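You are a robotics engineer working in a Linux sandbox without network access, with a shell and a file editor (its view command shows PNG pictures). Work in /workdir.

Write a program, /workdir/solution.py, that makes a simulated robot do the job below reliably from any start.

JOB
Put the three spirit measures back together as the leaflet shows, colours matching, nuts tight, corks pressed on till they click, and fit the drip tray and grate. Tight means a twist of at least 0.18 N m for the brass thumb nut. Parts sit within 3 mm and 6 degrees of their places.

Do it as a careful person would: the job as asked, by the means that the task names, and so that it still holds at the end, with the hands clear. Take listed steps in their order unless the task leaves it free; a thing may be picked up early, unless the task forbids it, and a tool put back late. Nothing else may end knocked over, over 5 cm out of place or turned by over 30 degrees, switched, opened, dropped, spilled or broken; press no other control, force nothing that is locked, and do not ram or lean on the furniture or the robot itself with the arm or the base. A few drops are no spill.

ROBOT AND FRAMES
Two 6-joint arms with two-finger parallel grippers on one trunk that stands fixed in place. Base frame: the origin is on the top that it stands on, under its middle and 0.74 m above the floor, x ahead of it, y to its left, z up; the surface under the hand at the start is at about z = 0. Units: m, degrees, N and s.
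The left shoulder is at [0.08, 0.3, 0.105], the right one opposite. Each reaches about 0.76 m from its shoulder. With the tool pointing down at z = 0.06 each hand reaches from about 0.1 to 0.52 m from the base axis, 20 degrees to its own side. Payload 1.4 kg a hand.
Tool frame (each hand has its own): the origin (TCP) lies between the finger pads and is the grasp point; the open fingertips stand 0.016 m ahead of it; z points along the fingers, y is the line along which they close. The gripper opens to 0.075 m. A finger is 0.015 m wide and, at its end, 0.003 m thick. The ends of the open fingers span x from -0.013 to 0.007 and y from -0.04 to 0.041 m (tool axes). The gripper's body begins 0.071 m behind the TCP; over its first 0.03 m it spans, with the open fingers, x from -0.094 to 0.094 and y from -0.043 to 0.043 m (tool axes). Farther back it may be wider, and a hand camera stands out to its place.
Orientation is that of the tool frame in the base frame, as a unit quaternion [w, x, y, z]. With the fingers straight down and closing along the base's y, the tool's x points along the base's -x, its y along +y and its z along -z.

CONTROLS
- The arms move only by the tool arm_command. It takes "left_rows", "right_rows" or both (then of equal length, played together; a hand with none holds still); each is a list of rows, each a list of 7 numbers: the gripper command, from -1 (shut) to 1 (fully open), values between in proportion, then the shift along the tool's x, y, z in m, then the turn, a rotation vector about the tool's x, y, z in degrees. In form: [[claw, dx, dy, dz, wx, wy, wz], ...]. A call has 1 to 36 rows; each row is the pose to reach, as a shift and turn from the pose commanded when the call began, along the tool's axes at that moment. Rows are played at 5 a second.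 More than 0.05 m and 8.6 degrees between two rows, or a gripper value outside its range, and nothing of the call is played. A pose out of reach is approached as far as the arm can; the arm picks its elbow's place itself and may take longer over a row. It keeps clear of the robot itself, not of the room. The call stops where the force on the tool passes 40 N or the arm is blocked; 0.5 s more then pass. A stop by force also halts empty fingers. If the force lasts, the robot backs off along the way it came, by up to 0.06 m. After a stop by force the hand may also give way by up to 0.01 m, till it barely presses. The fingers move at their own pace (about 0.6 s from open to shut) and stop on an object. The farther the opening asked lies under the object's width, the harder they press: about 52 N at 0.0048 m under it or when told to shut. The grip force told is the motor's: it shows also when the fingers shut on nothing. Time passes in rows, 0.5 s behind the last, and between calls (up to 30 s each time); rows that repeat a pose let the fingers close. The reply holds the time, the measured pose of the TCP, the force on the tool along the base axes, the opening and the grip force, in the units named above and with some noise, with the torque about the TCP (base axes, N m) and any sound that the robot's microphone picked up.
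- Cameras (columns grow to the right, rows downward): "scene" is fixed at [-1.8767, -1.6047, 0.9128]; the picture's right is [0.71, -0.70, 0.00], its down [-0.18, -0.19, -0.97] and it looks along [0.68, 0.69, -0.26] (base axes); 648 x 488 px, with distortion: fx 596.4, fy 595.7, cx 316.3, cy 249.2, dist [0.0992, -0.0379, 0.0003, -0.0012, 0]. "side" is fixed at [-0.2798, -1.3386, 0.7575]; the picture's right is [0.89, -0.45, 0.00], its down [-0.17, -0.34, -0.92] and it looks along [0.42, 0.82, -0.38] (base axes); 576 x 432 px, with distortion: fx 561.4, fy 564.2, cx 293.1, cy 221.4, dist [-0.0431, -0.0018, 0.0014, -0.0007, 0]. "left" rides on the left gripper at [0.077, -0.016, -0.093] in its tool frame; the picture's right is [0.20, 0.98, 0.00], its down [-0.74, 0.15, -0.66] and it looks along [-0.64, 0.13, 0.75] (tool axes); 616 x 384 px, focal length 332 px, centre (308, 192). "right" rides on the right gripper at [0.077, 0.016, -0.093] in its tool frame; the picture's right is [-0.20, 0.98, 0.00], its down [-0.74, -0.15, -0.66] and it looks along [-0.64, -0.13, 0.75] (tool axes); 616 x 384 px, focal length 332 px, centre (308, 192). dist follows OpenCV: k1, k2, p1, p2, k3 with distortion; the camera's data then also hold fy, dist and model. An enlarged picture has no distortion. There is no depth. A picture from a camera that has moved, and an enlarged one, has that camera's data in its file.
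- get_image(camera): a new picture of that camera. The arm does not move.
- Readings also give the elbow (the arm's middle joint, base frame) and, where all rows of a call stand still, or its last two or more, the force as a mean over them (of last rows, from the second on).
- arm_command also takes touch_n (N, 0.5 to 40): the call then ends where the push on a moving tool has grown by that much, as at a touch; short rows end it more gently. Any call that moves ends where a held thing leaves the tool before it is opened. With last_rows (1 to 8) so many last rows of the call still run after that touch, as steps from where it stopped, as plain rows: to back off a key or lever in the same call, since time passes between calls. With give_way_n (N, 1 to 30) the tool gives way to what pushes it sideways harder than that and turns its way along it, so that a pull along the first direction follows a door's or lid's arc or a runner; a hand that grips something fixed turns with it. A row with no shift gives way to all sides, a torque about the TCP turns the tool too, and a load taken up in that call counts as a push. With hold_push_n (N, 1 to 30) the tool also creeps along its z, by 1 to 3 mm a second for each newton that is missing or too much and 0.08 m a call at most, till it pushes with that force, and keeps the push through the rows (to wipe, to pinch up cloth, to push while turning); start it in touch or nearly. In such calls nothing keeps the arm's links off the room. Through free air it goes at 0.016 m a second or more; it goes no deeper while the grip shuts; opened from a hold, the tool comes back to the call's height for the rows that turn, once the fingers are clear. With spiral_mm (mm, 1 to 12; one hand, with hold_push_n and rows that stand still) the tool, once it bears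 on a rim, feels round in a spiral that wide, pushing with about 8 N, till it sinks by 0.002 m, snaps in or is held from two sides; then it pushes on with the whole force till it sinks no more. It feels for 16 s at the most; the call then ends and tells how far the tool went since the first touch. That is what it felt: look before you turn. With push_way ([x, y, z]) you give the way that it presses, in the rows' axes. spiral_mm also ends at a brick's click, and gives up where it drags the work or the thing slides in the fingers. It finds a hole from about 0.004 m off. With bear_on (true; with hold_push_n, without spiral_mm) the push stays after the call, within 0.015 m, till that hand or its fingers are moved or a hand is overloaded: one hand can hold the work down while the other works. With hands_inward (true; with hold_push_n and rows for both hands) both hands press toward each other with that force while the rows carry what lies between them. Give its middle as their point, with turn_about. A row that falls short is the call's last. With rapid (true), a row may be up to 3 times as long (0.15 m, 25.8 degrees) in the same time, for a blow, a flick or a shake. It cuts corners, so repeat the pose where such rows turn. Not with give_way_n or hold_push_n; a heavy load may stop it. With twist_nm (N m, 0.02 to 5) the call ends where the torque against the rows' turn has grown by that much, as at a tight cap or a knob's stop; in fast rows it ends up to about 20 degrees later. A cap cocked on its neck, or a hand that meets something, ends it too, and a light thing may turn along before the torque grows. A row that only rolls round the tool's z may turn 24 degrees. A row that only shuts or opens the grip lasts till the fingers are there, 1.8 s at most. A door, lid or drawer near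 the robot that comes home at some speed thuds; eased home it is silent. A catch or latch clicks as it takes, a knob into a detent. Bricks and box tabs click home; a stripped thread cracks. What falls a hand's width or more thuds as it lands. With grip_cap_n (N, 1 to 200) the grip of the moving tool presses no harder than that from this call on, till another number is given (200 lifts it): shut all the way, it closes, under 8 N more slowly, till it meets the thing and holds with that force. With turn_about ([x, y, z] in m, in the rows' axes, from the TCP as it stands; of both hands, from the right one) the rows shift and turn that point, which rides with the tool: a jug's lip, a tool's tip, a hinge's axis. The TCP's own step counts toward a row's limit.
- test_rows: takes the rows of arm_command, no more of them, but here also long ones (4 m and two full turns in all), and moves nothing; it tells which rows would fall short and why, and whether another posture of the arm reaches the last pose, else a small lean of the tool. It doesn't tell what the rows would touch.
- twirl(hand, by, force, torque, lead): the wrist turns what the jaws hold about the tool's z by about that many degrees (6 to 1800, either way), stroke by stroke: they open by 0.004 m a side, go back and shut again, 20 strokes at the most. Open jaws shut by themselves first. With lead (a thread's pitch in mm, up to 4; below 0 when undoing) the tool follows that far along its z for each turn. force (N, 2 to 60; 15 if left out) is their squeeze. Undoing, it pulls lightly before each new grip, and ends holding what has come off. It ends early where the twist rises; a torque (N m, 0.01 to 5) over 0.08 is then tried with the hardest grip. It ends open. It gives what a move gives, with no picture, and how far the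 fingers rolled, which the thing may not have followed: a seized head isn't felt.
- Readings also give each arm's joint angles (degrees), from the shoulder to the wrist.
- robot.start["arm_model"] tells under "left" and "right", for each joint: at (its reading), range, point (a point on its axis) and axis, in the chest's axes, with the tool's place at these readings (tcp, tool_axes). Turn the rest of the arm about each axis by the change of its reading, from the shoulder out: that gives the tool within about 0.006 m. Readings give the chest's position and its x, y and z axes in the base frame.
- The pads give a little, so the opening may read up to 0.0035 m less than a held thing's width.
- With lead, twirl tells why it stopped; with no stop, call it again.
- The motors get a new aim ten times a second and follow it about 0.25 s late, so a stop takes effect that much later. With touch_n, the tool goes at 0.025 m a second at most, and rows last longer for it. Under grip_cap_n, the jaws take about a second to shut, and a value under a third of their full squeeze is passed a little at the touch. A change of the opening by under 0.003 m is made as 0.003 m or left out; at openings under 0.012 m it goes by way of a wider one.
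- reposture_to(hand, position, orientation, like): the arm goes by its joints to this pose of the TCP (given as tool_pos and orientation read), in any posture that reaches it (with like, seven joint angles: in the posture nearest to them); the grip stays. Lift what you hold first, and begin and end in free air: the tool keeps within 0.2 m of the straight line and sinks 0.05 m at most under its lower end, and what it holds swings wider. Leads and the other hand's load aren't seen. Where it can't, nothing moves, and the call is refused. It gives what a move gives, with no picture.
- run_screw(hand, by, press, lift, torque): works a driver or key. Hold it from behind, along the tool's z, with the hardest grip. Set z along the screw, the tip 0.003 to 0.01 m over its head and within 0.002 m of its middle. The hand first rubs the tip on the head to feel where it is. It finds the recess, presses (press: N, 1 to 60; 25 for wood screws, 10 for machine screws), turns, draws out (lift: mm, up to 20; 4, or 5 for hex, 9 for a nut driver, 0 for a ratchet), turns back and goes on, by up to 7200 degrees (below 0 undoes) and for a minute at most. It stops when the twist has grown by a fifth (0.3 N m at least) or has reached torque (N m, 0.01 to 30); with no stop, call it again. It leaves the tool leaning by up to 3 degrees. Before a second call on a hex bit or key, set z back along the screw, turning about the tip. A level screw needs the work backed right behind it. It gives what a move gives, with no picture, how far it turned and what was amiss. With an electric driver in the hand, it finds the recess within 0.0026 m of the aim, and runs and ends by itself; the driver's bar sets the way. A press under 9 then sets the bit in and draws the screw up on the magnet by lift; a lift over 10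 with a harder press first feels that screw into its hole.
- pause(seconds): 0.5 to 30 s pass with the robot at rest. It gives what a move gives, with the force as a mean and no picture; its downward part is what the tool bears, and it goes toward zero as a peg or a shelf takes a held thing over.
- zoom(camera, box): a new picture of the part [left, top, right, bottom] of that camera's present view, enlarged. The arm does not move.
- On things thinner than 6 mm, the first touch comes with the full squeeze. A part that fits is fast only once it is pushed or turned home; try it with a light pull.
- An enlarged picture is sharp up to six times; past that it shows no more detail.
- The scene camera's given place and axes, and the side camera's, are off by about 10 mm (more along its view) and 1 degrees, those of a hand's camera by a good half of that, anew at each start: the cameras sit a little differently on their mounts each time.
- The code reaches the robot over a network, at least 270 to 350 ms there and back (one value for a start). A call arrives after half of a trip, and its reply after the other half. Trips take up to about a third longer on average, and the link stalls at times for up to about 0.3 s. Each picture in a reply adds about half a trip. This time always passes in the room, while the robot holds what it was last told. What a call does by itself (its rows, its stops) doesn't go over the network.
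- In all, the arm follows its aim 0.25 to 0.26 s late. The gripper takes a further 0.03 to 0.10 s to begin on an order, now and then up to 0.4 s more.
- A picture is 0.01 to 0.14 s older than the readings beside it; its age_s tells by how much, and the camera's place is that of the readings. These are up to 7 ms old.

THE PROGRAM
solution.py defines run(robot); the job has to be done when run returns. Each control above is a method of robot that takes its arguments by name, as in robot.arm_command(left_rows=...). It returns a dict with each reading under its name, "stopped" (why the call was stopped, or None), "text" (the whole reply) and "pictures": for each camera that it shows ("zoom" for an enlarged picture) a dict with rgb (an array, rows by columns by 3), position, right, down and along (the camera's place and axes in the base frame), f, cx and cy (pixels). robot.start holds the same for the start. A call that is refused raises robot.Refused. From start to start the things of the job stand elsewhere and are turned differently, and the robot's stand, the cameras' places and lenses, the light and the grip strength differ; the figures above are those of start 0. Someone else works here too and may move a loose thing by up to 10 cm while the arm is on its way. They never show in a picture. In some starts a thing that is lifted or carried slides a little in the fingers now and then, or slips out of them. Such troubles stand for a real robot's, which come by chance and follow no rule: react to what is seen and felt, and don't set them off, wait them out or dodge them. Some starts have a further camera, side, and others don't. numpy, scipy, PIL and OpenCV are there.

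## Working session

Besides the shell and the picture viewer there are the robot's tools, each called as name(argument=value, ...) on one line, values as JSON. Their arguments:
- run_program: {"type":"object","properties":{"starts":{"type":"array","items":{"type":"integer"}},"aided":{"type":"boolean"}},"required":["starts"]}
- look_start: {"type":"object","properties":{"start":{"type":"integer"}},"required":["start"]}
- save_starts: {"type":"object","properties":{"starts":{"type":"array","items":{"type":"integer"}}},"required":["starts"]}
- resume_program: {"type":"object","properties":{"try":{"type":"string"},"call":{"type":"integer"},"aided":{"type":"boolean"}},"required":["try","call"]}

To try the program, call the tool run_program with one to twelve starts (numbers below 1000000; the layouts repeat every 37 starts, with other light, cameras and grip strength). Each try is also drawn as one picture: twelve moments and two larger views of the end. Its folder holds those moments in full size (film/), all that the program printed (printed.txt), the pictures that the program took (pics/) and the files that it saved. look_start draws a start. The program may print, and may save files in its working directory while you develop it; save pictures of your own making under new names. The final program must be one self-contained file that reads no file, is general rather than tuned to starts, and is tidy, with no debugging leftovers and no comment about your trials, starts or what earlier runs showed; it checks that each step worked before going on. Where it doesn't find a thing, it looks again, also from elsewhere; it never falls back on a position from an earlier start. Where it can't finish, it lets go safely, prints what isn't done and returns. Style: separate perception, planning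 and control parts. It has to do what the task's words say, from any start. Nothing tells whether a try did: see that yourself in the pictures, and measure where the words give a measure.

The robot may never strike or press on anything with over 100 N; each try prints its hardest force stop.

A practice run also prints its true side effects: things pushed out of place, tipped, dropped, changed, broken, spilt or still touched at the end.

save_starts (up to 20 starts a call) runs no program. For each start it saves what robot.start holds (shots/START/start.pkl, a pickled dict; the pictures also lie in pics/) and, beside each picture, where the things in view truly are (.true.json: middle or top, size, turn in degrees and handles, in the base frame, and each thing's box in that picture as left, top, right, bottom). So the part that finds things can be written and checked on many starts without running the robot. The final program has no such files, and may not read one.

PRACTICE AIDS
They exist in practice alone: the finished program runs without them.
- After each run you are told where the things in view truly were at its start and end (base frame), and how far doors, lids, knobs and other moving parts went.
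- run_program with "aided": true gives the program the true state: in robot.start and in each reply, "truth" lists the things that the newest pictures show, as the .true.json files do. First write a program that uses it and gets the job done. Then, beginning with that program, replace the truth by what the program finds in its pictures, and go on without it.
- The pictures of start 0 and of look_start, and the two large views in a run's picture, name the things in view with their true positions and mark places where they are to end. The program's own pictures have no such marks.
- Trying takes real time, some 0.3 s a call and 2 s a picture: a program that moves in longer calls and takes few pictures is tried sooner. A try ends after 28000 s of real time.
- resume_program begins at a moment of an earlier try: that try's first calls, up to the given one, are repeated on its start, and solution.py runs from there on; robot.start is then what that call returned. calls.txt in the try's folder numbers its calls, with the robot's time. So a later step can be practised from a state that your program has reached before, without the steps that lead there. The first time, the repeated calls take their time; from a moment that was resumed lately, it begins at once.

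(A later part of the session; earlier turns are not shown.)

run_program(starts=[39,40,41,45,47,48], aided=true)

```text
start 39: the program ran to its end; ended at 409 s after 263 calls; force stops 0; side effects: none; picture: runs/027_start39/film.png
truly, at the start (base frame, m): orange seal ring middle [0.439, 0.233, 0.004], turned -136.0 degrees; blue float middle [0.512, 0.235, 0.009], turned -105.0 degrees; red-banded sight tube middle [0.176, -0.138, 0.028], turned 19.0 degrees; red measure head middle [0.255, -0.342, 0.01], turned 57.0 degrees; orange seal ring middle [0.154, 0.044, 0.004], turned 83.0 degrees; green-banded sight tube middle [0.341, 0.092, 0.035], turned 78.0 degrees; green measure head middle [0.5, -0.15, 0.01], turned -63.0 degrees; orange seal ring middle [0.264, 0.055, 0.004], turned -108.0 degrees; blue float middle [0.137, 0.107, 0.009], turned -65.0 degrees; yellow-banded sight tube middle [0.351, 0.158, 0.045], turned -139.0 degrees; yellow measure head middle [0.117, -0.49, 0.01], turned -99.0 degrees; black drip tray middle [0.611, 0.056, 0.009], turned 179.0 degrees; steel drip grate middle [0.435, -0.478, 0.013], turned -99.0 degrees; brass thumb nut middle [0.282, -0.417, 0.006], turned -52.0 degrees; bottle cork middle [0.153, -0.197, 0.012], turned 137.0 degrees; brass thumb nut middle [0.426, -0.169, 0.006], turned 76.0 degrees
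truly, at the end (base frame, m): orange seal ring middle [0.419, 0.184, 0.004], turned -135.0 degrees; blue float middle [0.512, 0.235, 0.009], turned -105.0 degrees; red-banded sight tube middle [0.176, -0.138, 0.028], turned 19.0 degrees; red measure head middle [0.255, -0.342, 0.01], turned 57.0 degrees; orange seal ring middle [0.154, 0.044, 0.004], turned 83.0 degrees; blue float middle [0.443, -0.071, 0.009], turned -83.0 degrees; green-banded sight tube middle [0.341, 0.092, 0.035], turned 78.0 degrees; green measure head middle [0.5, -0.15, 0.01], turned -63.0 degrees; orange seal ring middle [0.345, -0.066, 0.082], turned -118.0 degrees; blue float middle [0.137, 0.107, 0.009], turned -65.0 degrees; yellow-banded sight tube middle [0.351, 0.158, 0.045], turned -139.0 degrees; yellow measure head middle [0.117, -0.49, 0.01], turned -99.0 degrees; black drip tray middle [0.275, -0.151, 0.014], turned 91.0 degrees; steel drip grate middle [0.276, -0.151, 0.022], turned -89.0 degrees; brass thumb nut middle [0.282, -0.417, 0.006], turned -52.0 degrees; bottle cork middle [0.153, -0.197, 0.012], turned 137.0 degrees
t=409 calls=263 79 the fingers did not close on the ring

start 40: the program ran to its end; ended at 357 s after 187 calls; force stops 0; side effects: none; picture: runs/027_start40/film.png
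truly, at the start (base frame, m): orange seal ring middle [0.196, -0.191, 0.004], turned -75.0 degrees; blue float middle [0.163, -0.089, 0.009], turned 62.0 degrees; red-banded sight tube middle [0.129, 0.013, 0.028], turned 4.0 degrees; red measure head middle [0.404, -0.518, 0.01], turned -123.0 degrees; orange seal ring middle [0.079, -0.046, 0.004], turned -149.0 degrees; green-banded sight tube middle [0.155, 0.098, 0.035], turned 115.0 degrees; green measure head middle [0.371, -0.006, 0.01], turned -5.0 degrees; orange seal ring middle [0.082, 0.145, 0.004], turned -150.0 degrees; blue float middle [-0.136, -0.032, 0.009], turned 21.0 degrees; yellow-banded sight tube middle [0.408, 0.094, 0.045], turned 84.0 degrees; yellow measure head middle [0.5, -0.468, 0.01], turned 140.0 degrees; black drip tray middle [0.259, 0.239, 0.009], turned -1.0 degrees; steel drip grate middle [0.245, -0.393, 0.013], turned -142.0 degrees; bottle cork middle [0.427, -0.075, 0.012], turned -13.0 degrees; brass thumb nut middle [0.238, -0.28, 0.006], turned 90.0 degrees; bottle cork middle [0.49, -0.152, 0.012], turned -98.0 degrees
truly, at the end (base frame, m): orange seal ring middle [0.196, -0.191, 0.004], turned -75.0 degrees; blue float middle [0.163, -0.089, 0.009], turned 62.0 degrees; red-banded sight tube middle [0.129, 0.013, 0.028], turned 4.0 degrees; red measure head middle [0.404, -0.518, 0.01], turned -123.0 degrees; orange seal ring middle [0.29, -0.085, 0.082], turned 59.0 degrees; blue float middle [-0.057, -0.042, 0.009], turned -49.0 degrees; green-banded sight tube middle [0.155, 0.098, 0.035], turned 115.0 degrees; green measure head middle [0.371, -0.006, 0.01], turned -5.0 degrees; orange seal ring middle [0.082, 0.145, 0.004], turned -150.0 degrees;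 yellow-banded sight tube middle [0.408, 0.094, 0.045], turned 84.0 degrees; yellow measure head middle [0.5, -0.468, 0.01], turned 140.0 degrees; black drip tray middle [0.301, -0.195, 0.014], turned 134.0 degrees; steel drip grate middle [0.302, -0.195, 0.022], turned -45.0 degrees; brass thumb nut middle [0.308, 0.03, 0.006], turned -38.0 degrees; bottle cork middle [0.427, -0.075, 0.012], turned -13.0 degrees; brass thumb nut middle [0.238, -0.28, 0.006], turned 90.0 degrees
t=356 calls=187 131 the tray does not show in the fingers

start 41: the program ran to its end; ended at 260 s after 133 calls; force stops 0; side effects: none; picture: runs/027_start41/film.png
truly, at the start (base frame, m): orange seal ring middle [0.413, 0.115, 0.004], turned -104.0 degrees; blue float middle [0.506, 0.09, 0.009], turned 154.0 degrees; red-banded sight tube middle [0.357, 0.349, 0.028], turned 31.0 degrees; red measure head middle [0.299, -0.048, 0.01], turned 96.0 degrees; green-banded sight tube middle [0.43, 0.342, 0.035], turned -59.0 degrees; green measure head middle [0.167, 0.218, 0.01], turned -155.0 degrees; orange seal ring middle [0.114, 0.561, 0.004], turned -72.0 degrees; yellow-banded sight tube middle [0.292, 0.507, 0.045], turned -24.0 degrees; yellow measure head middle [0.124, 0.042, 0.01], turned 67.0 degrees; black drip tray middle [0.591, 0.224, 0.009], turned -95.0 degrees; steel drip grate middle [0.457, -0.086, 0.013], turned -95.0 degrees; brass thumb nut middle [0.48, 0.195, 0.006], turned -102.0 degrees; brass thumb nut middle [0.459, -0.236, 0.006], turned 84.0 degrees; bottle cork middle [0.184, -0.142, 0.012], turned -99.0 degrees; brass thumb nut middle [0.1, -0.148, 0.006], turned -13.0 degrees; bottle cork middle [0.281, -0.139, 0.012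], turned 168.0 degrees
truly, at the end (base frame, m): blue float middle [0.506, 0.09, 0.009], turned 154.0 degrees; red-banded sight tube middle [0.357, 0.349, 0.028], turned 31.0 degrees; red measure head middle [0.299, -0.048, 0.01], turned 96.0 degrees; green-banded sight tube middle [0.43, 0.342, 0.035], turned -59.0 degrees; green measure head middle [0.167, 0.218, 0.01], turned -155.0 degrees; orange seal ring middle [0.345, 0.234, 0.082], turned -155.0 degrees; yellow-banded sight tube middle [0.292, 0.507, 0.045], turned -24.0 degrees; yellow measure head middle [0.124, 0.042, 0.01], turned 67.0 degrees; black drip tray middle [0.605, 0.226, 0.009], turned -98.0 degrees; steel drip grate middle [0.457, -0.086, 0.013], turned -95.0 degrees; brass thumb nut middle [0.48, 0.195, 0.006], turned -102.0 degrees; bottle cork middle [0.284, -0.239, 0.012], turned -56.0 degrees; brass thumb nut middle [0.459, -0.236, 0.006], turned 84.0 degrees; bottle cork middle [0.184, -0.142, 0.012], turned -99.0 degrees; brass thumb nut middle [0.1, -0.148, 0.006], turned -13.0 degrees; bottle cork middle [0.281, -0.139, 0.012], turned 168.0 degrees
Stopped, because there is no place to lay the tray. Not done: tray (front), grate (front).
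The left arm stays where it is: there is no place to lay the tray.
t=259 calls=133 77 the ring is no longer there; 133 the tray sits too badly in the fingers; 133 there is no place to lay the tray; 133 there is no place to lay the tray; 133 there is no place to lay the tray; 133 there is no place to lay the tray; 133 there is no place to lay the tray; 133 there is no place to lay the tray; 133 there is no place to lay the tray; 133 there is no place to lay the tray; 133 there is no place to lay the tray

start 45: the program ran to its end; ended at 1097 s after 662 calls; force stops 0; side effects: none; picture: runs/027_start45/film.png
truly, at the start (base frame, m): red-banded sight tube middle [0.144, 0.117, 0.028], turned -65.0 degrees; red measure head middle [0.26, -0.379, 0.01], turned -123.0 degrees; orange seal ring middle [0.075, -0.142, 0.004], turned -122.0 degrees; blue float middle [0.17, -0.07, 0.009], turned 38.0 degrees; green-banded sight tube middle [0.437, -0.089, 0.035], turned 136.0 degrees; green measure head middle [0.18, -0.433, 0.01], turned -179.0 degrees; orange seal ring middle [0.54, -0.011, 0.004], turned 91.0 degrees; yellow-banded sight tube middle [0.227, 0.1, 0.045], turned -48.0 degrees; yellow measure head middle [0.368, -0.363, 0.01], turned 90.0 degrees; black drip tray middle [0.346, 0.213, 0.009], turned -113.0 degrees; steel drip grate middle [0.427, -0.543, 0.013], turned 116.0 degrees; brass thumb nut middle [0.167, -0.131, 0.006], turned -82.0 degrees; bottle cork middle [0.198, -0.232, 0.012], turned 170.0 degrees; brass thumb nut middle [0.497, -0.254, 0.006], turned 16.0 degrees; bottle cork middle [0.433, -0.163, 0.012], turned -46.0 degrees; brass thumb nut middle [0.493, -0.369, 0.006], turned -151.0 degrees
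truly, at the end (base frame, m): orange seal ring middle [0.404, 0.048, 0.004], turned 142.0 degrees; blue float middle [0.162, -0.17, 0.009], turned -78.0 degrees; red-banded sight tube middle [0.144, 0.117, 0.028], turned -65.0 degrees; red measure head middle [0.26, -0.379, 0.01], turned -123.0 degrees; orange seal ring middle [0.075, -0.142, 0.004], turned -122.0 degrees; blue float middle [0.17, -0.07, 0.009], turned 38.0 degrees; green-banded sight tube middle [0.437, -0.089, 0.035], turned 136.0 degrees; green measure head middle [0.18, -0.433, 0.01], turned -179.0 degrees; orange seal ring middle [0.345, -0.065, 0.082], turned -16.0 degrees; blue float middle [0.468, 0.0, 0.009], turned 103.0 degrees; yellow-banded sight tube middle [0.227, 0.1, 0.045], turned -48.0 degrees; yellow measure head middle [0.368, -0.363, 0.01], turned 90.0 degrees; black drip tray middle [0.275, -0.151, 0.014], turned -90.0 degrees; steel drip grate middle [0.274, -0.151, 0.022], turned 90.0 degrees; brass thumb nut middle [0.167, -0.131, 0.006], turned -82.0 degrees; bottle cork middle [0.198, -0.232, 0.012], turned 170.0 degrees
t=1096 calls=662 266 the grate does not go down into its place; 339 the grate does not go down into its place; 425 the grate does not go down into its place; 474 the pose is out of reach; 654 the grate does not go down into its place

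start 47: the program ran to its end; ended at 584 s after 359 calls; force stops 0; side effects: none; picture: runs/027_start47/film.png
truly, at the start (base frame, m): orange seal ring middle [0.288, 0.065, 0.004], turned 20.0 degrees; blue float middle [0.262, 0.144, 0.009], turned -177.0 degrees; red-banded sight tube middle [0.456, 0.072, 0.028], turned -45.0 degrees; red measure head middle [0.386, -0.535, 0.01], turned -177.0 degrees; orange seal ring middle [0.203, 0.093, 0.004], turned -67.0 degrees; blue float middle [0.504, 0.293, 0.009], turned -47.0 degrees; green-banded sight tube middle [0.129, -0.035, 0.035], turned 174.0 degrees; green measure head middle [0.179, -0.11, 0.01], turned -63.0 degrees; orange seal ring middle [0.388, 0.072, 0.004], turned 177.0 degrees; yellow-banded sight tube middle [0.223, 0.233, 0.045], turned -46.0 degrees; yellow measure head middle [0.302, -0.326, 0.01], turned -38.0 degrees; black drip tray middle [0.455, 0.2, 0.009], turned 0.0 degrees; steel drip grate middle [0.461, -0.337, 0.013], turned -116.0 degrees; brass thumb nut middle [0.239, -0.325, 0.006], turned -25.0 degrees; bottle cork middle [0.188, -0.424, 0.012], turned -73.0 degrees; bottle cork middle [0.469, -0.131, 0.012], turned -155.0 degrees
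truly, at the end (base frame, m): orange seal ring middle [0.288, 0.065, 0.004], turned 20.0 degrees; blue float middle [0.262, 0.144, 0.009], turned -177.0 degrees; red-banded sight tube middle [0.456, 0.072, 0.028], turned -45.0 degrees; red measure head middle [0.386, -0.535, 0.01], turned -177.0 degrees; orange seal ring middle [0.203, 0.093, 0.004], turned -67.0 degrees; green-banded sight tube middle [0.129, -0.035, 0.035], turned 174.0 degrees; green measure head middle [0.179, -0.11, 0.01], turned -63.0 degrees; orange seal ring middle [0.345, -0.065, 0.082], turned 175.0 degrees; blue float middle [0.364, 0.013, 0.009], turned -11.0 degrees; yellow-banded sight tube middle [0.223, 0.233, 0.045], turned -46.0 degrees; yellow measure head middle [0.302, -0.326, 0.01], turned -38.0 degrees; black drip tray middle [0.276, -0.177, 0.016], turned -90.0 degrees; steel drip grate middle [0.276, -0.149, 0.026], turned -90.0 degrees; brass thumb nut middle [0.239, -0.325, 0.006], turned -25.0 degrees; bottle cork middle [0.188, -0.424, 0.012], turned -73.0 degrees; brass thumb nut middle [0.175, -0.237, 0.006], turned -11.0 degrees
t=583 calls=359 107 the tray is no longer there; 174 the tray does not go down into its place

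start 48: the program ran to its end; ended at 572 s after 319 calls; force stops 0; side effects: none; picture: runs/027_start48/film.png
truly, at the start (base frame, m): orange seal ring middle [0.131, 0.019, 0.004], turned -37.0 degrees; blue float middle [0.063, -0.06, 0.009], turned 36.0 degrees; red-banded sight tube middle [0.344, 0.081, 0.028], turned -11.0 degrees; red measure head middle [0.201, -0.392, 0.01], turned 88.0 degrees; orange seal ring middle [0.178, 0.228, 0.004], turned 58.0 degrees; green-banded sight tube middle [0.385, 0.301, 0.035], turned 33.0 degrees; green measure head middle [0.306, -0.288, 0.01], turned 100.0 degrees; orange seal ring middle [0.094, 0.168, 0.004], turned -3.0 degrees; yellow-banded sight tube middle [0.278, 0.096, 0.045], turned -20.0 degrees; yellow measure head middle [0.158, -0.142, 0.01], turned 3.0 degrees; black drip tray middle [0.513, 0.174, 0.009], turned -90.0 degrees; steel drip grate middle [0.368, -0.489, 0.013], turned -98.0 degrees; brass thumb nut middle [0.409, -0.194, 0.006], turned 101.0 degrees; bottle cork middle [0.129, -0.444, 0.012], turned -121.0 degrees; brass thumb nut middle [0.446, -0.325, 0.006], turned 71.0 degrees; bottle cork middle [0.263, -0.469, 0.012], turned 147.0 degrees
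truly, at the end (base frame, m): orange seal ring middle [0.295, -0.015, 0.082], turned 121.0 degrees; blue float middle [0.063, -0.06, 0.009], turned 36.0 degrees; red-banded sight tube middle [0.344, 0.081, 0.028], turned -11.0 degrees; red measure head middle [0.201, -0.392, 0.01], turned 88.0 degrees; orange seal ring middle [0.178, 0.228, 0.004], turned 58.0 degrees; blue float middle [0.427, -0.063, 0.009], turned 22.0 degrees; green-banded sight tube middle [0.385, 0.301, 0.035], turned 33.0 degrees; green measure head middle [0.306, -0.288, 0.01], turned 100.0 degrees; orange seal ring middle [0.094, 0.168, 0.004], turned -3.0 degrees; yellow-banded sight tube middle [0.278, 0.096, 0.045], turned -20.0 degrees; yellow measure head middle [0.158, -0.142, 0.01], turned 3.0 degrees; black drip tray middle [0.225, -0.1, 0.014], turned -90.0 degrees; steel drip grate middle [0.226, -0.099, 0.022], turned -90.0 degrees; brass thumb nut middle [0.409, -0.194, 0.006], turned 101.0 degrees; bottle cork middle [0.129, -0.444, 0.012], turned -121.0 degrees; brass thumb nut middle [0.446, -0.325, 0.006], turned 71.0 degrees
t=571 calls=319 221 the pose is out of reach; 312 the grate does not go down into its place
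```

```bash
cd /workdir; ls; wc -l src/*; cat build.sh; ls runs | tail -30
```

```text
__pycache__
build.sh
devlib.py
fake.py
lst.py
mont.py
pics
runs
shots
solution.py
src
start0
tmp
   219 src/arm.py
    91 src/calib.py
   146 src/coll.py
    76 src/dev0.py
    80 src/dev1.py
    59 src/dev2.py
    20 src/e1.py
    33 src/e2.py
    23 src/e3.py
    13 src/e4.py
    17 src/e5.py
    66 src/e6.py
    61 src/e7.py
    67 src/e8.py
    15 src/e9.py
   350 src/find.py
   165 src/geom.py
    11 src/head.py
    38 src/kin.py
    63 src/log.py
   280 src/look.py
   256 src/plan.py
   141 src/scene.py
   201 src/things.py
   274 src/track.py
   398 src/work.py
  3163 total
#!/bin/sh
# usage: build.sh [RESUME python tuple] [STOP_AFTER python string] [extra python line]   (dev build with logging)
cd /workdir/src; for f in head geom track things calib find scene coll plan arm look work log; do cat $f.py; done > ../solution.py
echo "RESUME=${1:-None};STOP_AFTER=${2:-None}" >> ../solution.py
echo "$3" >> ../solution.py
cd ..; python3 -c "import solution"; date
011_start44
011_start46
012_start0
013_start0
014_start0
015_start0
016_start0
017_start0
018_start0
019_start0
020_start0
021_start0
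022_start0
023_start37
023_start38
023_start39
023_start40
023_start41
023_start42
023_start44
023_start46
024_start0
025_start0
026_start0
027_start39
027_start40
027_start41
027_start45
027_start47
027_start48
```

```bash
cd /workdir; cat src/head.py src/geom.py src/track.py
```

```text
"""Puts the bank of three spirit measures together with two arms and their hand cameras."""
import copy
import itertools

import cv2
import numpy as np
from scipy import ndimage
from scipy.spatial.transform import Rotation

HANDS = ('left', 'right')
UP = np.array([0.0, 0.0, 1.0])


# ---------------------------------------------------------------- geometry

def unit(v):
    v = np.asarray(v, float)
    return v / (np.linalg.norm(v, axis=-1, keepdims=True) + 1e-12)


def wrap(angle):
    return (angle + np.pi) % (2 * np.pi) - np.pi


def about(axis, angle):
    """The rotation matrices about axis 0, 1 or 2 for an angle or an array of angles."""
    angle = np.asarray(angle, float)
    i, j = (axis + 1) % 3, (axis + 2) % 3
    R = np.zeros(angle.shape + (3, 3))
    R[..., axis, axis] = 1
    R[..., i, i] = R[..., j, j] = np.cos(angle)
    R[..., j, i] = np.sin(angle)
    R[..., i, j] = -np.sin(angle)
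    return R


def turn_of(R):
    return Rotation.from_matrix(R).as_rotvec()


def turn_by(vector):
    return Rotation.from_rotvec(vector).as_matrix()


def turn_between(a, b):
    """The smallest rotation that takes direction a to direction b."""
    axis = np.cross(a, b)
    return turn_by(unit(axis) * np.arctan2(np.linalg.norm(axis), np.dot(a, b)))


def heading_of(v):
    return np.arctan2(v[1], v[0])


def corners_of(low, high):
    return np.array(list(itertools.product(*zip(low, high))))


class Pose:
    """A rigid transform, or an array of them: p is the origin, the columns of R are the axes."""

    def __init__(self, p=(0, 0, 0), R=None):
        self.p = np.array(p, float)
        self.R = np.eye(3) if R is None else np.array(R, float)

    @staticmethod
    def stack(poses):
        return Pose([pose.p for pose in poses], [pose.R for pose in poses])

    def __len__(self):
        return len(self.p)

    def __getitem__(self, index):
        return Pose(self.p[index], self.R[index])

    def __matmul__(self, other):
        if isinstance(other, Pose):
            return Pose(self.p + (self.R @ other.p[..., None])[..., 0], self.R @ other.R)
        return np.asarray(other, float) @ self.R.T + self.p

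    def inv(self):
        return Pose(-self.R.T @ self.p, self.R.T)

    def shifted(self, d):
        return Pose(self.p + d, self.R)

    def raised(self, height):
        return self.shifted(height * UP)

    def nudged(self, x, pivot):
        """Shifted by x[:3] and turned by the rotation vector x[3:] about the pivot."""
        turn = turn_by(x[3:])
        return Pose(pivot + turn @ (self.p - pivot) + x[:3], turn @ self.R)

    def offset_from(self, other, pivot):
        """The x for which other.nudged(x, pivot) is this pose."""
        turn = self.R @ other.R.T
        return np.r_[self.p - pivot - turn @ (other.p - pivot), turn_of(turn)]

    def toward(self, other, share):
        return self.nudged(share * other.offset_from(self, self.p), self.p)


# ---------------------------------------------------------------- kinematics
# Joints: base yaw, shoulder, elbow, wrist pitch, wrist swing, roll (radians, the same senses for both arms).

ARM_BASE = {'left': np.array([0.06, 0.3, 0.105]), 'right': np.array([0.06, -0.3, 0.105])}
SHOULDER, UPPER_ARM, FOREARM = np.array([0.02, 0, 0]), np.array([0, 0, 0.264]), np.array([0.245, 0, 0.06])
WRIST, HAND = np.array([0.074, 0, 0]), np.array([0.044, 0, 0.1663])
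TOOL_AT_ZERO = np.array([[0, 0, 1.0], [0, 1, 0], [-1, 0, 0]])
JOINT_LOW = np.radians([-148, -88, -88, -88, -88, -118])
JOINT_HIGH = np.radians([148, 118, 80, 88, 88, 118])


def arm_frames(hand, q):
    """For joint angles (..., 6): the places of shoulder, elbow, wrist, swing joint and TCP, and the link axes."""
    q = np.asarray(q, float)
    base = about(2, q[..., 0])
    upper, fore, wrist = (base @ about(1, q[..., 1:n].sum(-1)) for n in (2, 3, 4))
    tool = wrist @ about(2, q[..., 4]) @ about(0, q[..., 5]) @ TOOL_AT_ZERO
    steps = [ARM_BASE[hand] + base @ SHOULDER, upper @ UPPER_ARM, fore @ FOREARM, wrist @ WRIST, tool @ HAND]
    return np.cumsum(steps, axis=0), (base, upper, fore, wrist, tool)


def forward(hand, q):
    places, axes = arm_frames(hand, q)
    return Pose(places[-1], axes[-1])


def jacobian(hand, q):
    """How the TCP shifts and the tool turns for a small turn of each joint."""
    places, (base, _, _, wrist, tool) = arm_frames(hand, q)
    axes = np.array([UP, base[:, 1], base[:, 1], base[:, 1], wrist[:, 2], tool[:, 2]])
    on_axis = np.array([ARM_BASE[hand], *places[:4], places[3]])
    return np.vstack([np.cross(axes, places[-1] - on_axis).T, axes.T])


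def inverse(hand, p, R):
    """Joint angles for tool places (..., 3) and orientations (..., 3, 3); NaN where the arm is too short."""
    w = p - R @ HAND - ARM_BASE[hand]
    yaw = np.arctan2(w[..., 1], w[..., 0])
    rest = about(2, -yaw) @ R @ TOOL_AT_ZERO.T
    swing = np.arcsin(np.clip(rest[..., 1, 0], -1, 1))
    pitch = np.arctan2(-rest[..., 2, 0], rest[..., 0, 0])
    rest = about(2, -swing) @ about(1, -pitch) @ rest
    out = np.hypot(w[..., 0], w[..., 1]) - SHOULDER[0] - WRIST[0] * np.cos(pitch)
    up = w[..., 2] + WRIST[0] * np.sin(pitch)
    span, upper = np.hypot(out, up), UPPER_ARM[2]
    cosine = (upper ** 2 + span ** 2 - FOREARM @ FOREARM) / (2 * upper * span)
    shoulder = np.arctan2(out, up) - np.arccos(np.where(np.abs(cosine) < 1, cosine, np.nan))
    fore = np.arctan2(FOREARM[2], FOREARM[0]) - np.arctan2(up - upper * np.cos(shoulder), out - upper * np.sin(shoulder))
    roll = np.arctan2(rest[..., 2, 1], rest[..., 1, 1])
    return np.stack([yaw, shoulder, fore - shoulder, pitch - fore, swing, roll], axis=-1)


def joint_room(q):
    """Degrees to the nearest joint limit; far below zero where there is no solution."""
    return np.degrees(np.nan_to_num(np.minimum(q - JOINT_LOW, JOINT_HIGH - q).min(-1), nan=-9))


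def tool_axes(heading, lean):
    """Fingers down and closing level, the camera facing 'heading', the fingertips leaning that way by 'lean'."""
    return about(2, heading) @ about(1, np.pi / 2 - np.asarray(lean)) @ TOOL_AT_ZERO


def side_of(hand):
    return 1 if hand == 'right' else -1


def other_than(hand):
    return HANDS[hand == 'left']


def mirrored(hand, degrees):
    """Joint angles for either hand from those of the right one."""
    return np.radians(degrees) * ((-1, 1, 1, 1, -1, -1) if hand == 'left' else 1)


# ---------------------------------------------------------------- perception: fitting shapes to pictures

SLACK = 0.0003              # a solid does not hide what lies this little under its skin
EDGE_CONTRAST = 0.05        # change of log colour per pixel that counts as half an edge


class Shape:
    """Edge samples of a rigid thing, and the solids that may hide them."""

    def __init__(self):
        self.rows = np.zeros((0, 8))    # point, tangent, signed radius of a rounded edge, weight
        self.boxes = []                 # low corner, high corner
        self.posts = []                 # x, y, radius, bottom, top

    def _add(self, points, tangents, radius, weight):
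        ones = np.ones((len(points), 1))
        self.rows = np.vstack([self.rows, np.hstack([points, tangents * ones, radius * ones, weight * ones])])

    def line(self, a, b, radius=0.0, step=0.003, weight=1.0, taper=0.0):
        a, b = np.array(a, float), np.array(b, float)
        n = max(2, round(np.linalg.norm(b - a) / step))
        share = (np.arange(n)[:, None] + 0.5) / n
        for side in (1, -1) if radius else (0,):
            self._add(a + share * (b - a), unit(b - a), side * (radius + taper * share), weight)

    def outline(self, corners, **options):
        for a, b in zip(corners, np.roll(corners, 1, axis=0)):
            self.line(a, b, **options)

    def circle(self, radius, z, x=0.0, y=0.0, step=0.002, weight=1.0):
        t = np.linspace(0, 2 * np.pi, max(12, round(2 * np.pi * radius / step)), endpoint=False)
        self._add(np.c_[x + radius * np.cos(t), y + radius * np.sin(t), z + 0 * t],
                  np.c_[-np.sin(t), np.cos(t), 0 * t], 0.0, weight)

    def cylinder(self, radius, bottom, top, x=0.0, y=0.0, step=0.002, rims=(1, 1), weight=1.0):
        self.line((x, y, bottom), (x, y, top), radius, step, weight)
        for z, rim in zip((bottom, top), rims):
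            if rim:
                self.circle(radius, z, x, y, step, weight * rim)
        self.posts.append((x, y, radius, bottom, top))

    def turned(self, profile, rings, step=0.0012):
        """A round body from its outer profile of (radius, z), with rings of (radius, z, weight) that show on it."""
        for (r0, z0), (r1, z1) in zip(profile, profile[1:]):
            if z1 - z0 > 2 * step:
                self.line((0, 0, z0), (0, 0, z1), r0, step, taper=r1 - r0)
            slices = 1 + int(abs(r1 - r0) / 0.0007) if z1 > z0 else 0
            for a, b in zip(np.arange(slices) / max(slices, 1), np.arange(1, slices + 1) / max(slices, 1)):
                radius = min(r0 + (r1 - r0) * a, r0 + (r1 - r0) * b)
                self.posts.append((0, 0, radius, z0 + (z1 - z0) * a - SLACK * (a > 0), z0 + (z1 - z0) * b + SLACK * (b < 1)))
        for radius, z, weight in rings:
            self.circle(radius, z, step=step, weight=weight)
        return self

    def box(self, low, high, rounding=0.0, step=0.003, weight=1.0):
        ends = np.array([np.add(low, rounding), np.subtract(high, rounding)])
        for axis in range(3):
            if weight and ends[1, axis] - ends[0, axis] > step:
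                for i, j in ((0, 0), (0, 1), (1, 0), (1, 1)):
                    a = np.empty(3)
                    a[axis], a[axis - 1], a[axis - 2] = ends[0, axis], ends[i, axis - 1], ends[j, axis - 2]
                    b = a.copy()
                    b[axis] = ends[1, axis]
                    self.line(a, b, rounding, step, weight)
        self.boxes.append((np.add(low, 0.3 * rounding), np.subtract(high, 0.3 * rounding)))

    def include(self, other, at, weight=1.0):
        rows = other.rows.copy()
        rows[:, :3] += at
        rows[:, 7] *= weight
        self.rows = np.vstack([self.rows, rows[rows[:, 7] > 0]])
        self.boxes += [(low + at, high + at) for low, high in other.boxes]
        self.posts += [(x + at[0], y + at[1], r, z0 + at[2], z1 + at[2]) for x, y, r, z0, z1 in other.posts]

    def edges(self, eye):
        """Where the samples lie as seen from the eye: rounded edges move out to their silhouette."""
        points, tangents, radius = self.rows[:, :3], self.rows[:, 3:6], self.rows[:, 6:7]
        across = np.cross(tangents, points - eye)
        distance = np.linalg.norm(across, axis=1, keepdims=True) + 1e-9
        sine = np.clip(radius / distance, -0.9, 0.9)
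        across /= distance
        return points + radius * (across * np.sqrt(1 - sine ** 2) + np.cross(tangents, across) * sine)

    def hides(self, points, eye):
        """Which of the points the solids hide from the eye."""
        ray = eye - points
        ray[np.abs(ray) < 1e-9] = 1e-9
        hidden = np.zeros(len(points), bool)
        for low, high in self.boxes:
            t0, t1 = (low + SLACK - points) / ray, (high - SLACK - points) / ray
            hidden |= np.minimum(t0, t1).max(1).clip(0) < np.maximum(t0, t1).min(1).clip(None, 1)
        flat = (ray[:, :2] ** 2).sum(1)
        for x, y, radius, bottom, top in self.posts:
            rel = points[:, :2] - (x, y)
            middle = -(rel * ray[:, :2]).sum(1) / flat
            half = np.sqrt(np.maximum(middle ** 2 - ((rel ** 2).sum(1) - (radius - SLACK) ** 2) / flat, 0))
            t0, t1 = (bottom + SLACK - points[:, 2]) / ray[:, 2], (top - SLACK - points[:, 2]) / ray[:, 2]
            hidden |= (np.maximum(middle - half, np.minimum(t0, t1)).clip(0)
                       < np.minimum(middle + half, np.maximum(t0, t1)).clip(None, 1))
        return hidden


class Picture:
    """One picture with its lens; 'camera' is the camera's pose in whichever frame the caller works in."""

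    def __init__(self, data, camera):
        self.rgb = np.asarray(data['rgb'])[:, :, :3]
        self.f, self.centre = data['f'], np.array([data['cx'], data['cy']]) - 0.5
        self.size = np.array(self.rgb.shape[1::-1])
        self.camera, self.maps = camera, {}
        self.blocked = np.zeros(self.rgb.shape[:2], np.uint8)
        self.tone = np.log(cv2.GaussianBlur(self.rgb.astype(np.float32), (0, 0), 0.7) + 20)

    def project(self, points):
        local = self.camera.inv() @ points
        depth = np.maximum(local[..., 2:], 1e-3)
        return self.centre + self.f * local[..., :2] / depth

    def ray(self, pixels):
        xy = (np.asarray(pixels, float) - self.centre) / self.f
        return np.concatenate([xy, np.ones(xy.shape[:-1] + (1,))], axis=-1) @ self.camera.R.T

    def on_level(self, pixels, z):
        ray = self.ray(pixels)
        return self.camera.p + ray * ((z - self.camera.p[2]) / ray[..., 2:])

    def shows(self, pixels, border=3):
        """Which of the pixels lie in the picture and clear of the hand."""
        inside = ((pixels >= border) & (pixels <= self.size - 1 - border)).all(-1)
        u, v = np.clip(pixels, 0, self.size - 1).round().astype(int).T
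        return inside & (self.blocked[v, u].T == 0)

    def block(self, points, grow=0.0):
        """Marks the outline of a convex body, given by its corners, as hidden."""
        local = self.camera.inv() @ points
        local = local[local[:, 2] > 0.005]
        if len(local) > 2:
            pixels = np.clip(self.centre + self.f * local[:, :2] / local[:, 2:], -2e4, 2e4)
            hull = cv2.convexHull(pixels.round().astype(np.int32))
            cv2.fillConvexPoly(self.blocked, hull, 1)
            cv2.polylines(self.blocked, [hull], True, 1, 3 + round(2 * grow * self.f / local[:, 2].mean()))

    def block_balls(self, centres, radii, within):
        """Marks those of the balls as hidden that are nearer than 'within'."""
        for centre, radius in zip(self.camera.inv() @ centres, radii):
            if 0.02 < centre[2] and np.linalg.norm(centre) < within:
                pixel = self.centre + self.f * centre[:2] / centre[2]
                cv2.circle(self.blocked, pixel.round().astype(int).tolist(), int(self.f * (radius + 0.001) / centre[2]), 1, -1)

    def without(self, *bodies, grow=0.0):
        """A copy in which these convex bodies count as hidden as well."""
        picture = copy.copy(self)
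        picture.blocked = self.blocked.copy()
        for corners in bodies:
            picture.block(corners, grow)
        return picture

    def sample(self, image, pixels):
        pixels = pixels.astype(np.float32)
        return cv2.remap(image, pixels[..., 0], pixels[..., 1], cv2.INTER_LINEAR, borderMode=cv2.BORDER_REPLICATE)

    def edge_strength(self, pixels, normals, reach):
        """Contrast across each sample's edge at whole steps from -reach to reach along its normal."""
        steps = np.arange(-reach - 1, reach + 2)[None, :, None]
        line = pixels[:, None] + steps * normals[:, None]
        along = normals[:, None, ::-1] * (1.3, -1.3)
        profile = sum(self.sample(self.tone, line + k * along) for k in (-1, 0, 1)) / 3
        strength = np.linalg.norm(profile[:, 2:] - profile[:, :-2], axis=2) / 2
        return strength * self.shows(line[:, 1:-1].reshape(-1, 2), 1).reshape(strength.shape)

    def edge_maps(self, scale):
        """At that scale, for eight directions, how much each pixel looks like an edge across that direction."""
        if scale not in self.maps:
            tone = cv2.resize(self.tone, None, fx=scale, fy=scale, interpolation=cv2.INTER_AREA)
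            gx, gy = cv2.Sobel(tone, -1, 1, 0) / 8, cv2.Sobel(tone, -1, 0, 1) / 8
            xx, xy, yy = (gx * gx).sum(2), (gx * gy).sum(2), (gy * gy).sum(2)
            angles = np.arange(8, dtype=np.float32)[:, None, None] * np.float32(np.pi / 8)
            across = np.sqrt(np.abs(xx * np.cos(angles) ** 2 + xy * np.sin(2 * angles) + yy * np.sin(angles) ** 2))
            strength = np.maximum(across - np.roll(across, 4, axis=0), 0)
            self.maps[scale] = strength / (strength + EDGE_CONTRAST)
        size = self.maps[scale].shape[:0:-1]
        clear = cv2.resize(self.blocked.astype(np.float32), size, interpolation=cv2.INTER_AREA) == 0
        return [cv2.GaussianBlur(np.where(clear, edges, np.float32(0.15)), (0, 0), 1.0) for edges in self.maps[scale]]

    def view_of(self, shape, pose):
        """The visible edge samples of a shape: indices, points, pixels and unit normals in the picture."""
        eye = pose.inv() @ self.camera.p
        local = shape.edges(eye)
        points = pose @ local
        pixels = self.project(points)
        index = np.flatnonzero(self.shows(pixels) & ((points - self.camera.p) @ self.camera.R[:, 2] > 0.02))
        index = index[~shape.hides(local[index], eye)]
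        tangents = unit(self.project(points[index] + 1e-4 * shape.rows[index, 3:6] @ pose.R.T) - pixels[index])
        return index, points[index], pixels[index], tangents[:, ::-1] * (1, -1)


def best_shift(picture, shape, poses, reach, covariance):
    """Of the poses, each moved across the view by up to reach (m), the one whose edges fit the picture best.

    Along the line of sight it is put where the covariance of its place makes it likeliest."""
    local = picture.camera.inv() @ (poses[0] @ shape.rows[:, :3].mean(0))
    depth = max(0.03, local[2])
    across = np.c_[np.eye(2), -local[:2] / depth] @ picture.camera.R.T
    to_space = covariance @ across.T @ np.linalg.inv(across @ covariance @ across.T)
    span = reach * picture.f / depth
    scale = 0.75 ** max(0, round(np.log(24 / span) / np.log(0.75)))
    k = int(span * scale) + 1
    maps = [np.pad(edges, k + 1, constant_values=0.15) for edges in picture.edge_maps(scale)]
    dv, du = np.mgrid[-k:k + 1, -k:k + 1]
    best = (0.0, poses[0])
    for pose in poses:
        index, _, pixels, normals = picture.view_of(shape, pose)
        bins = np.round(np.arctan2(normals[:, 1], normals[:, 0]) * 8 / np.pi).astype(int) % 8
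        score = np.zeros(du.shape, np.float32)
        for (u, v), b, w in zip(((pixels + 0.5) * scale + 0.5).round().astype(int), bins, shape.rows[index, 7]):
            score += w * maps[b][v:v + 2 * k + 1, u:u + 2 * k + 1]
        score *= (1 - 0.1 * (du ** 2 + dv ** 2) / k ** 2) / (shape.rows[index, 7].sum() + 10)
        if len(index) >= 8 and score.max() > best[0]:
            shift = np.array([du.flat[score.argmax()], dv.flat[score.argmax()]]) * depth / picture.f / scale
            best = (score.max(), pose.shifted(to_space @ shift))
    return best[1]


def match_edges(picture, shape, pose, blur):
    """Pairs each visible sample with the picture's likeliest edge within about 'blur' pixels."""
    index, points, pixels, normals = picture.view_of(shape, pose)
    if not len(index):
        return index, points, pixels, normals, np.zeros(0), np.zeros(0)
    reach = int(2.5 * blur) + 2
    strength = picture.edge_strength(pixels, normals, reach)
    before, here, after = strength[:, :-2], strength[:, 1:-1], strength[:, 2:]
    peak = (here >= before) & (here > after) & (before > 0) & (after > 0)
    offsets = np.arange(1 - reach, reach) + 0.5 * (before - after) / np.minimum(before + after - 2 * here, -1e-6)
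    odds = peak * here ** 2 / (here ** 2 + EDGE_CONTRAST ** 2) * np.exp(-0.5 * (np.where(peak, offsets, 0) / blur) ** 2)
    best = (np.arange(len(index)), odds.argmax(1))
    return index, points, pixels, normals, np.where(odds[best] > 0, offsets[best], 0), odds[best]


class Fit:
    """A fitted pose, what the pictures alone tell about it, and the share of the shape's edges that were found."""

    def __init__(self, pose, pivot, information, support, count):
        self.pose, self.pivot, self.information, self.support, self.count = pose, pivot, information, support, count


def fit_shape(pictures, shape, guess, spread, pivot=None, reach=0.003, starts=None, blur=0.0015):
    """Fits a shape's pose to pictures. The guess holds within 'spread' (six deviations or their covariance).

    It first seeks as far as 'reach' round the starts, or round the guess."""
    pivot = guess.p if pivot is None else pivot
    spread = np.asarray(spread, float)
    covariance = spread if spread.ndim == 2 else np.diag(spread ** 2)
    prior, pose = np.linalg.inv(covariance), best_shift(pictures[0], shape, starts or [guess], reach, covariance[:3, :3])
    if reach > 0.015:
        pose = best_shift(pictures[0], shape, [pose], reach / 3, covariance[:3, :3])
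    for share in (1, 1, 0.7, 0.5, 0.35, 0.25, 0.15, 0, 0, 0):
        information, pull, found, total, count = np.zeros((6, 6)), np.zeros(6), 0.0, 1e-9, 0
        for picture in pictures:
            pixel = np.linalg.norm(pose @ shape.rows[:, :3].mean(0) - picture.camera.p) / picture.f
            width = max(share * blur / pixel, 0.00025 / pixel, 1.0)
            index, points, pixels, normals, offsets, odds = match_edges(picture, shape, pose, width)
            local = picture.camera.inv() @ points
            slope = np.c_[normals, -(normals * local[:, :2]).sum(1) / local[:, 2]] * picture.f / local[:, 2:]
            slope = slope @ picture.camera.R.T
            jacobian = np.c_[slope, np.cross(points - pivot, slope)]
            weight = odds * shape.rows[index, 7]
            information += jacobian.T @ (jacobian * weight[:, None]) / (2 * width) ** 2
            pull += jacobian.T @ (weight * offsets) / (2 * width) ** 2
            found, total, count = found + weight.sum(), total + shape.rows[index, 7].sum(), count + len(index)
        step = np.linalg.solve(information + prior, pull - prior @ pose.offset_from(guess, pivot))
        pose = pose.nudged(step, pivot)
    return Fit(pose, pivot, information, found / total, count)
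```

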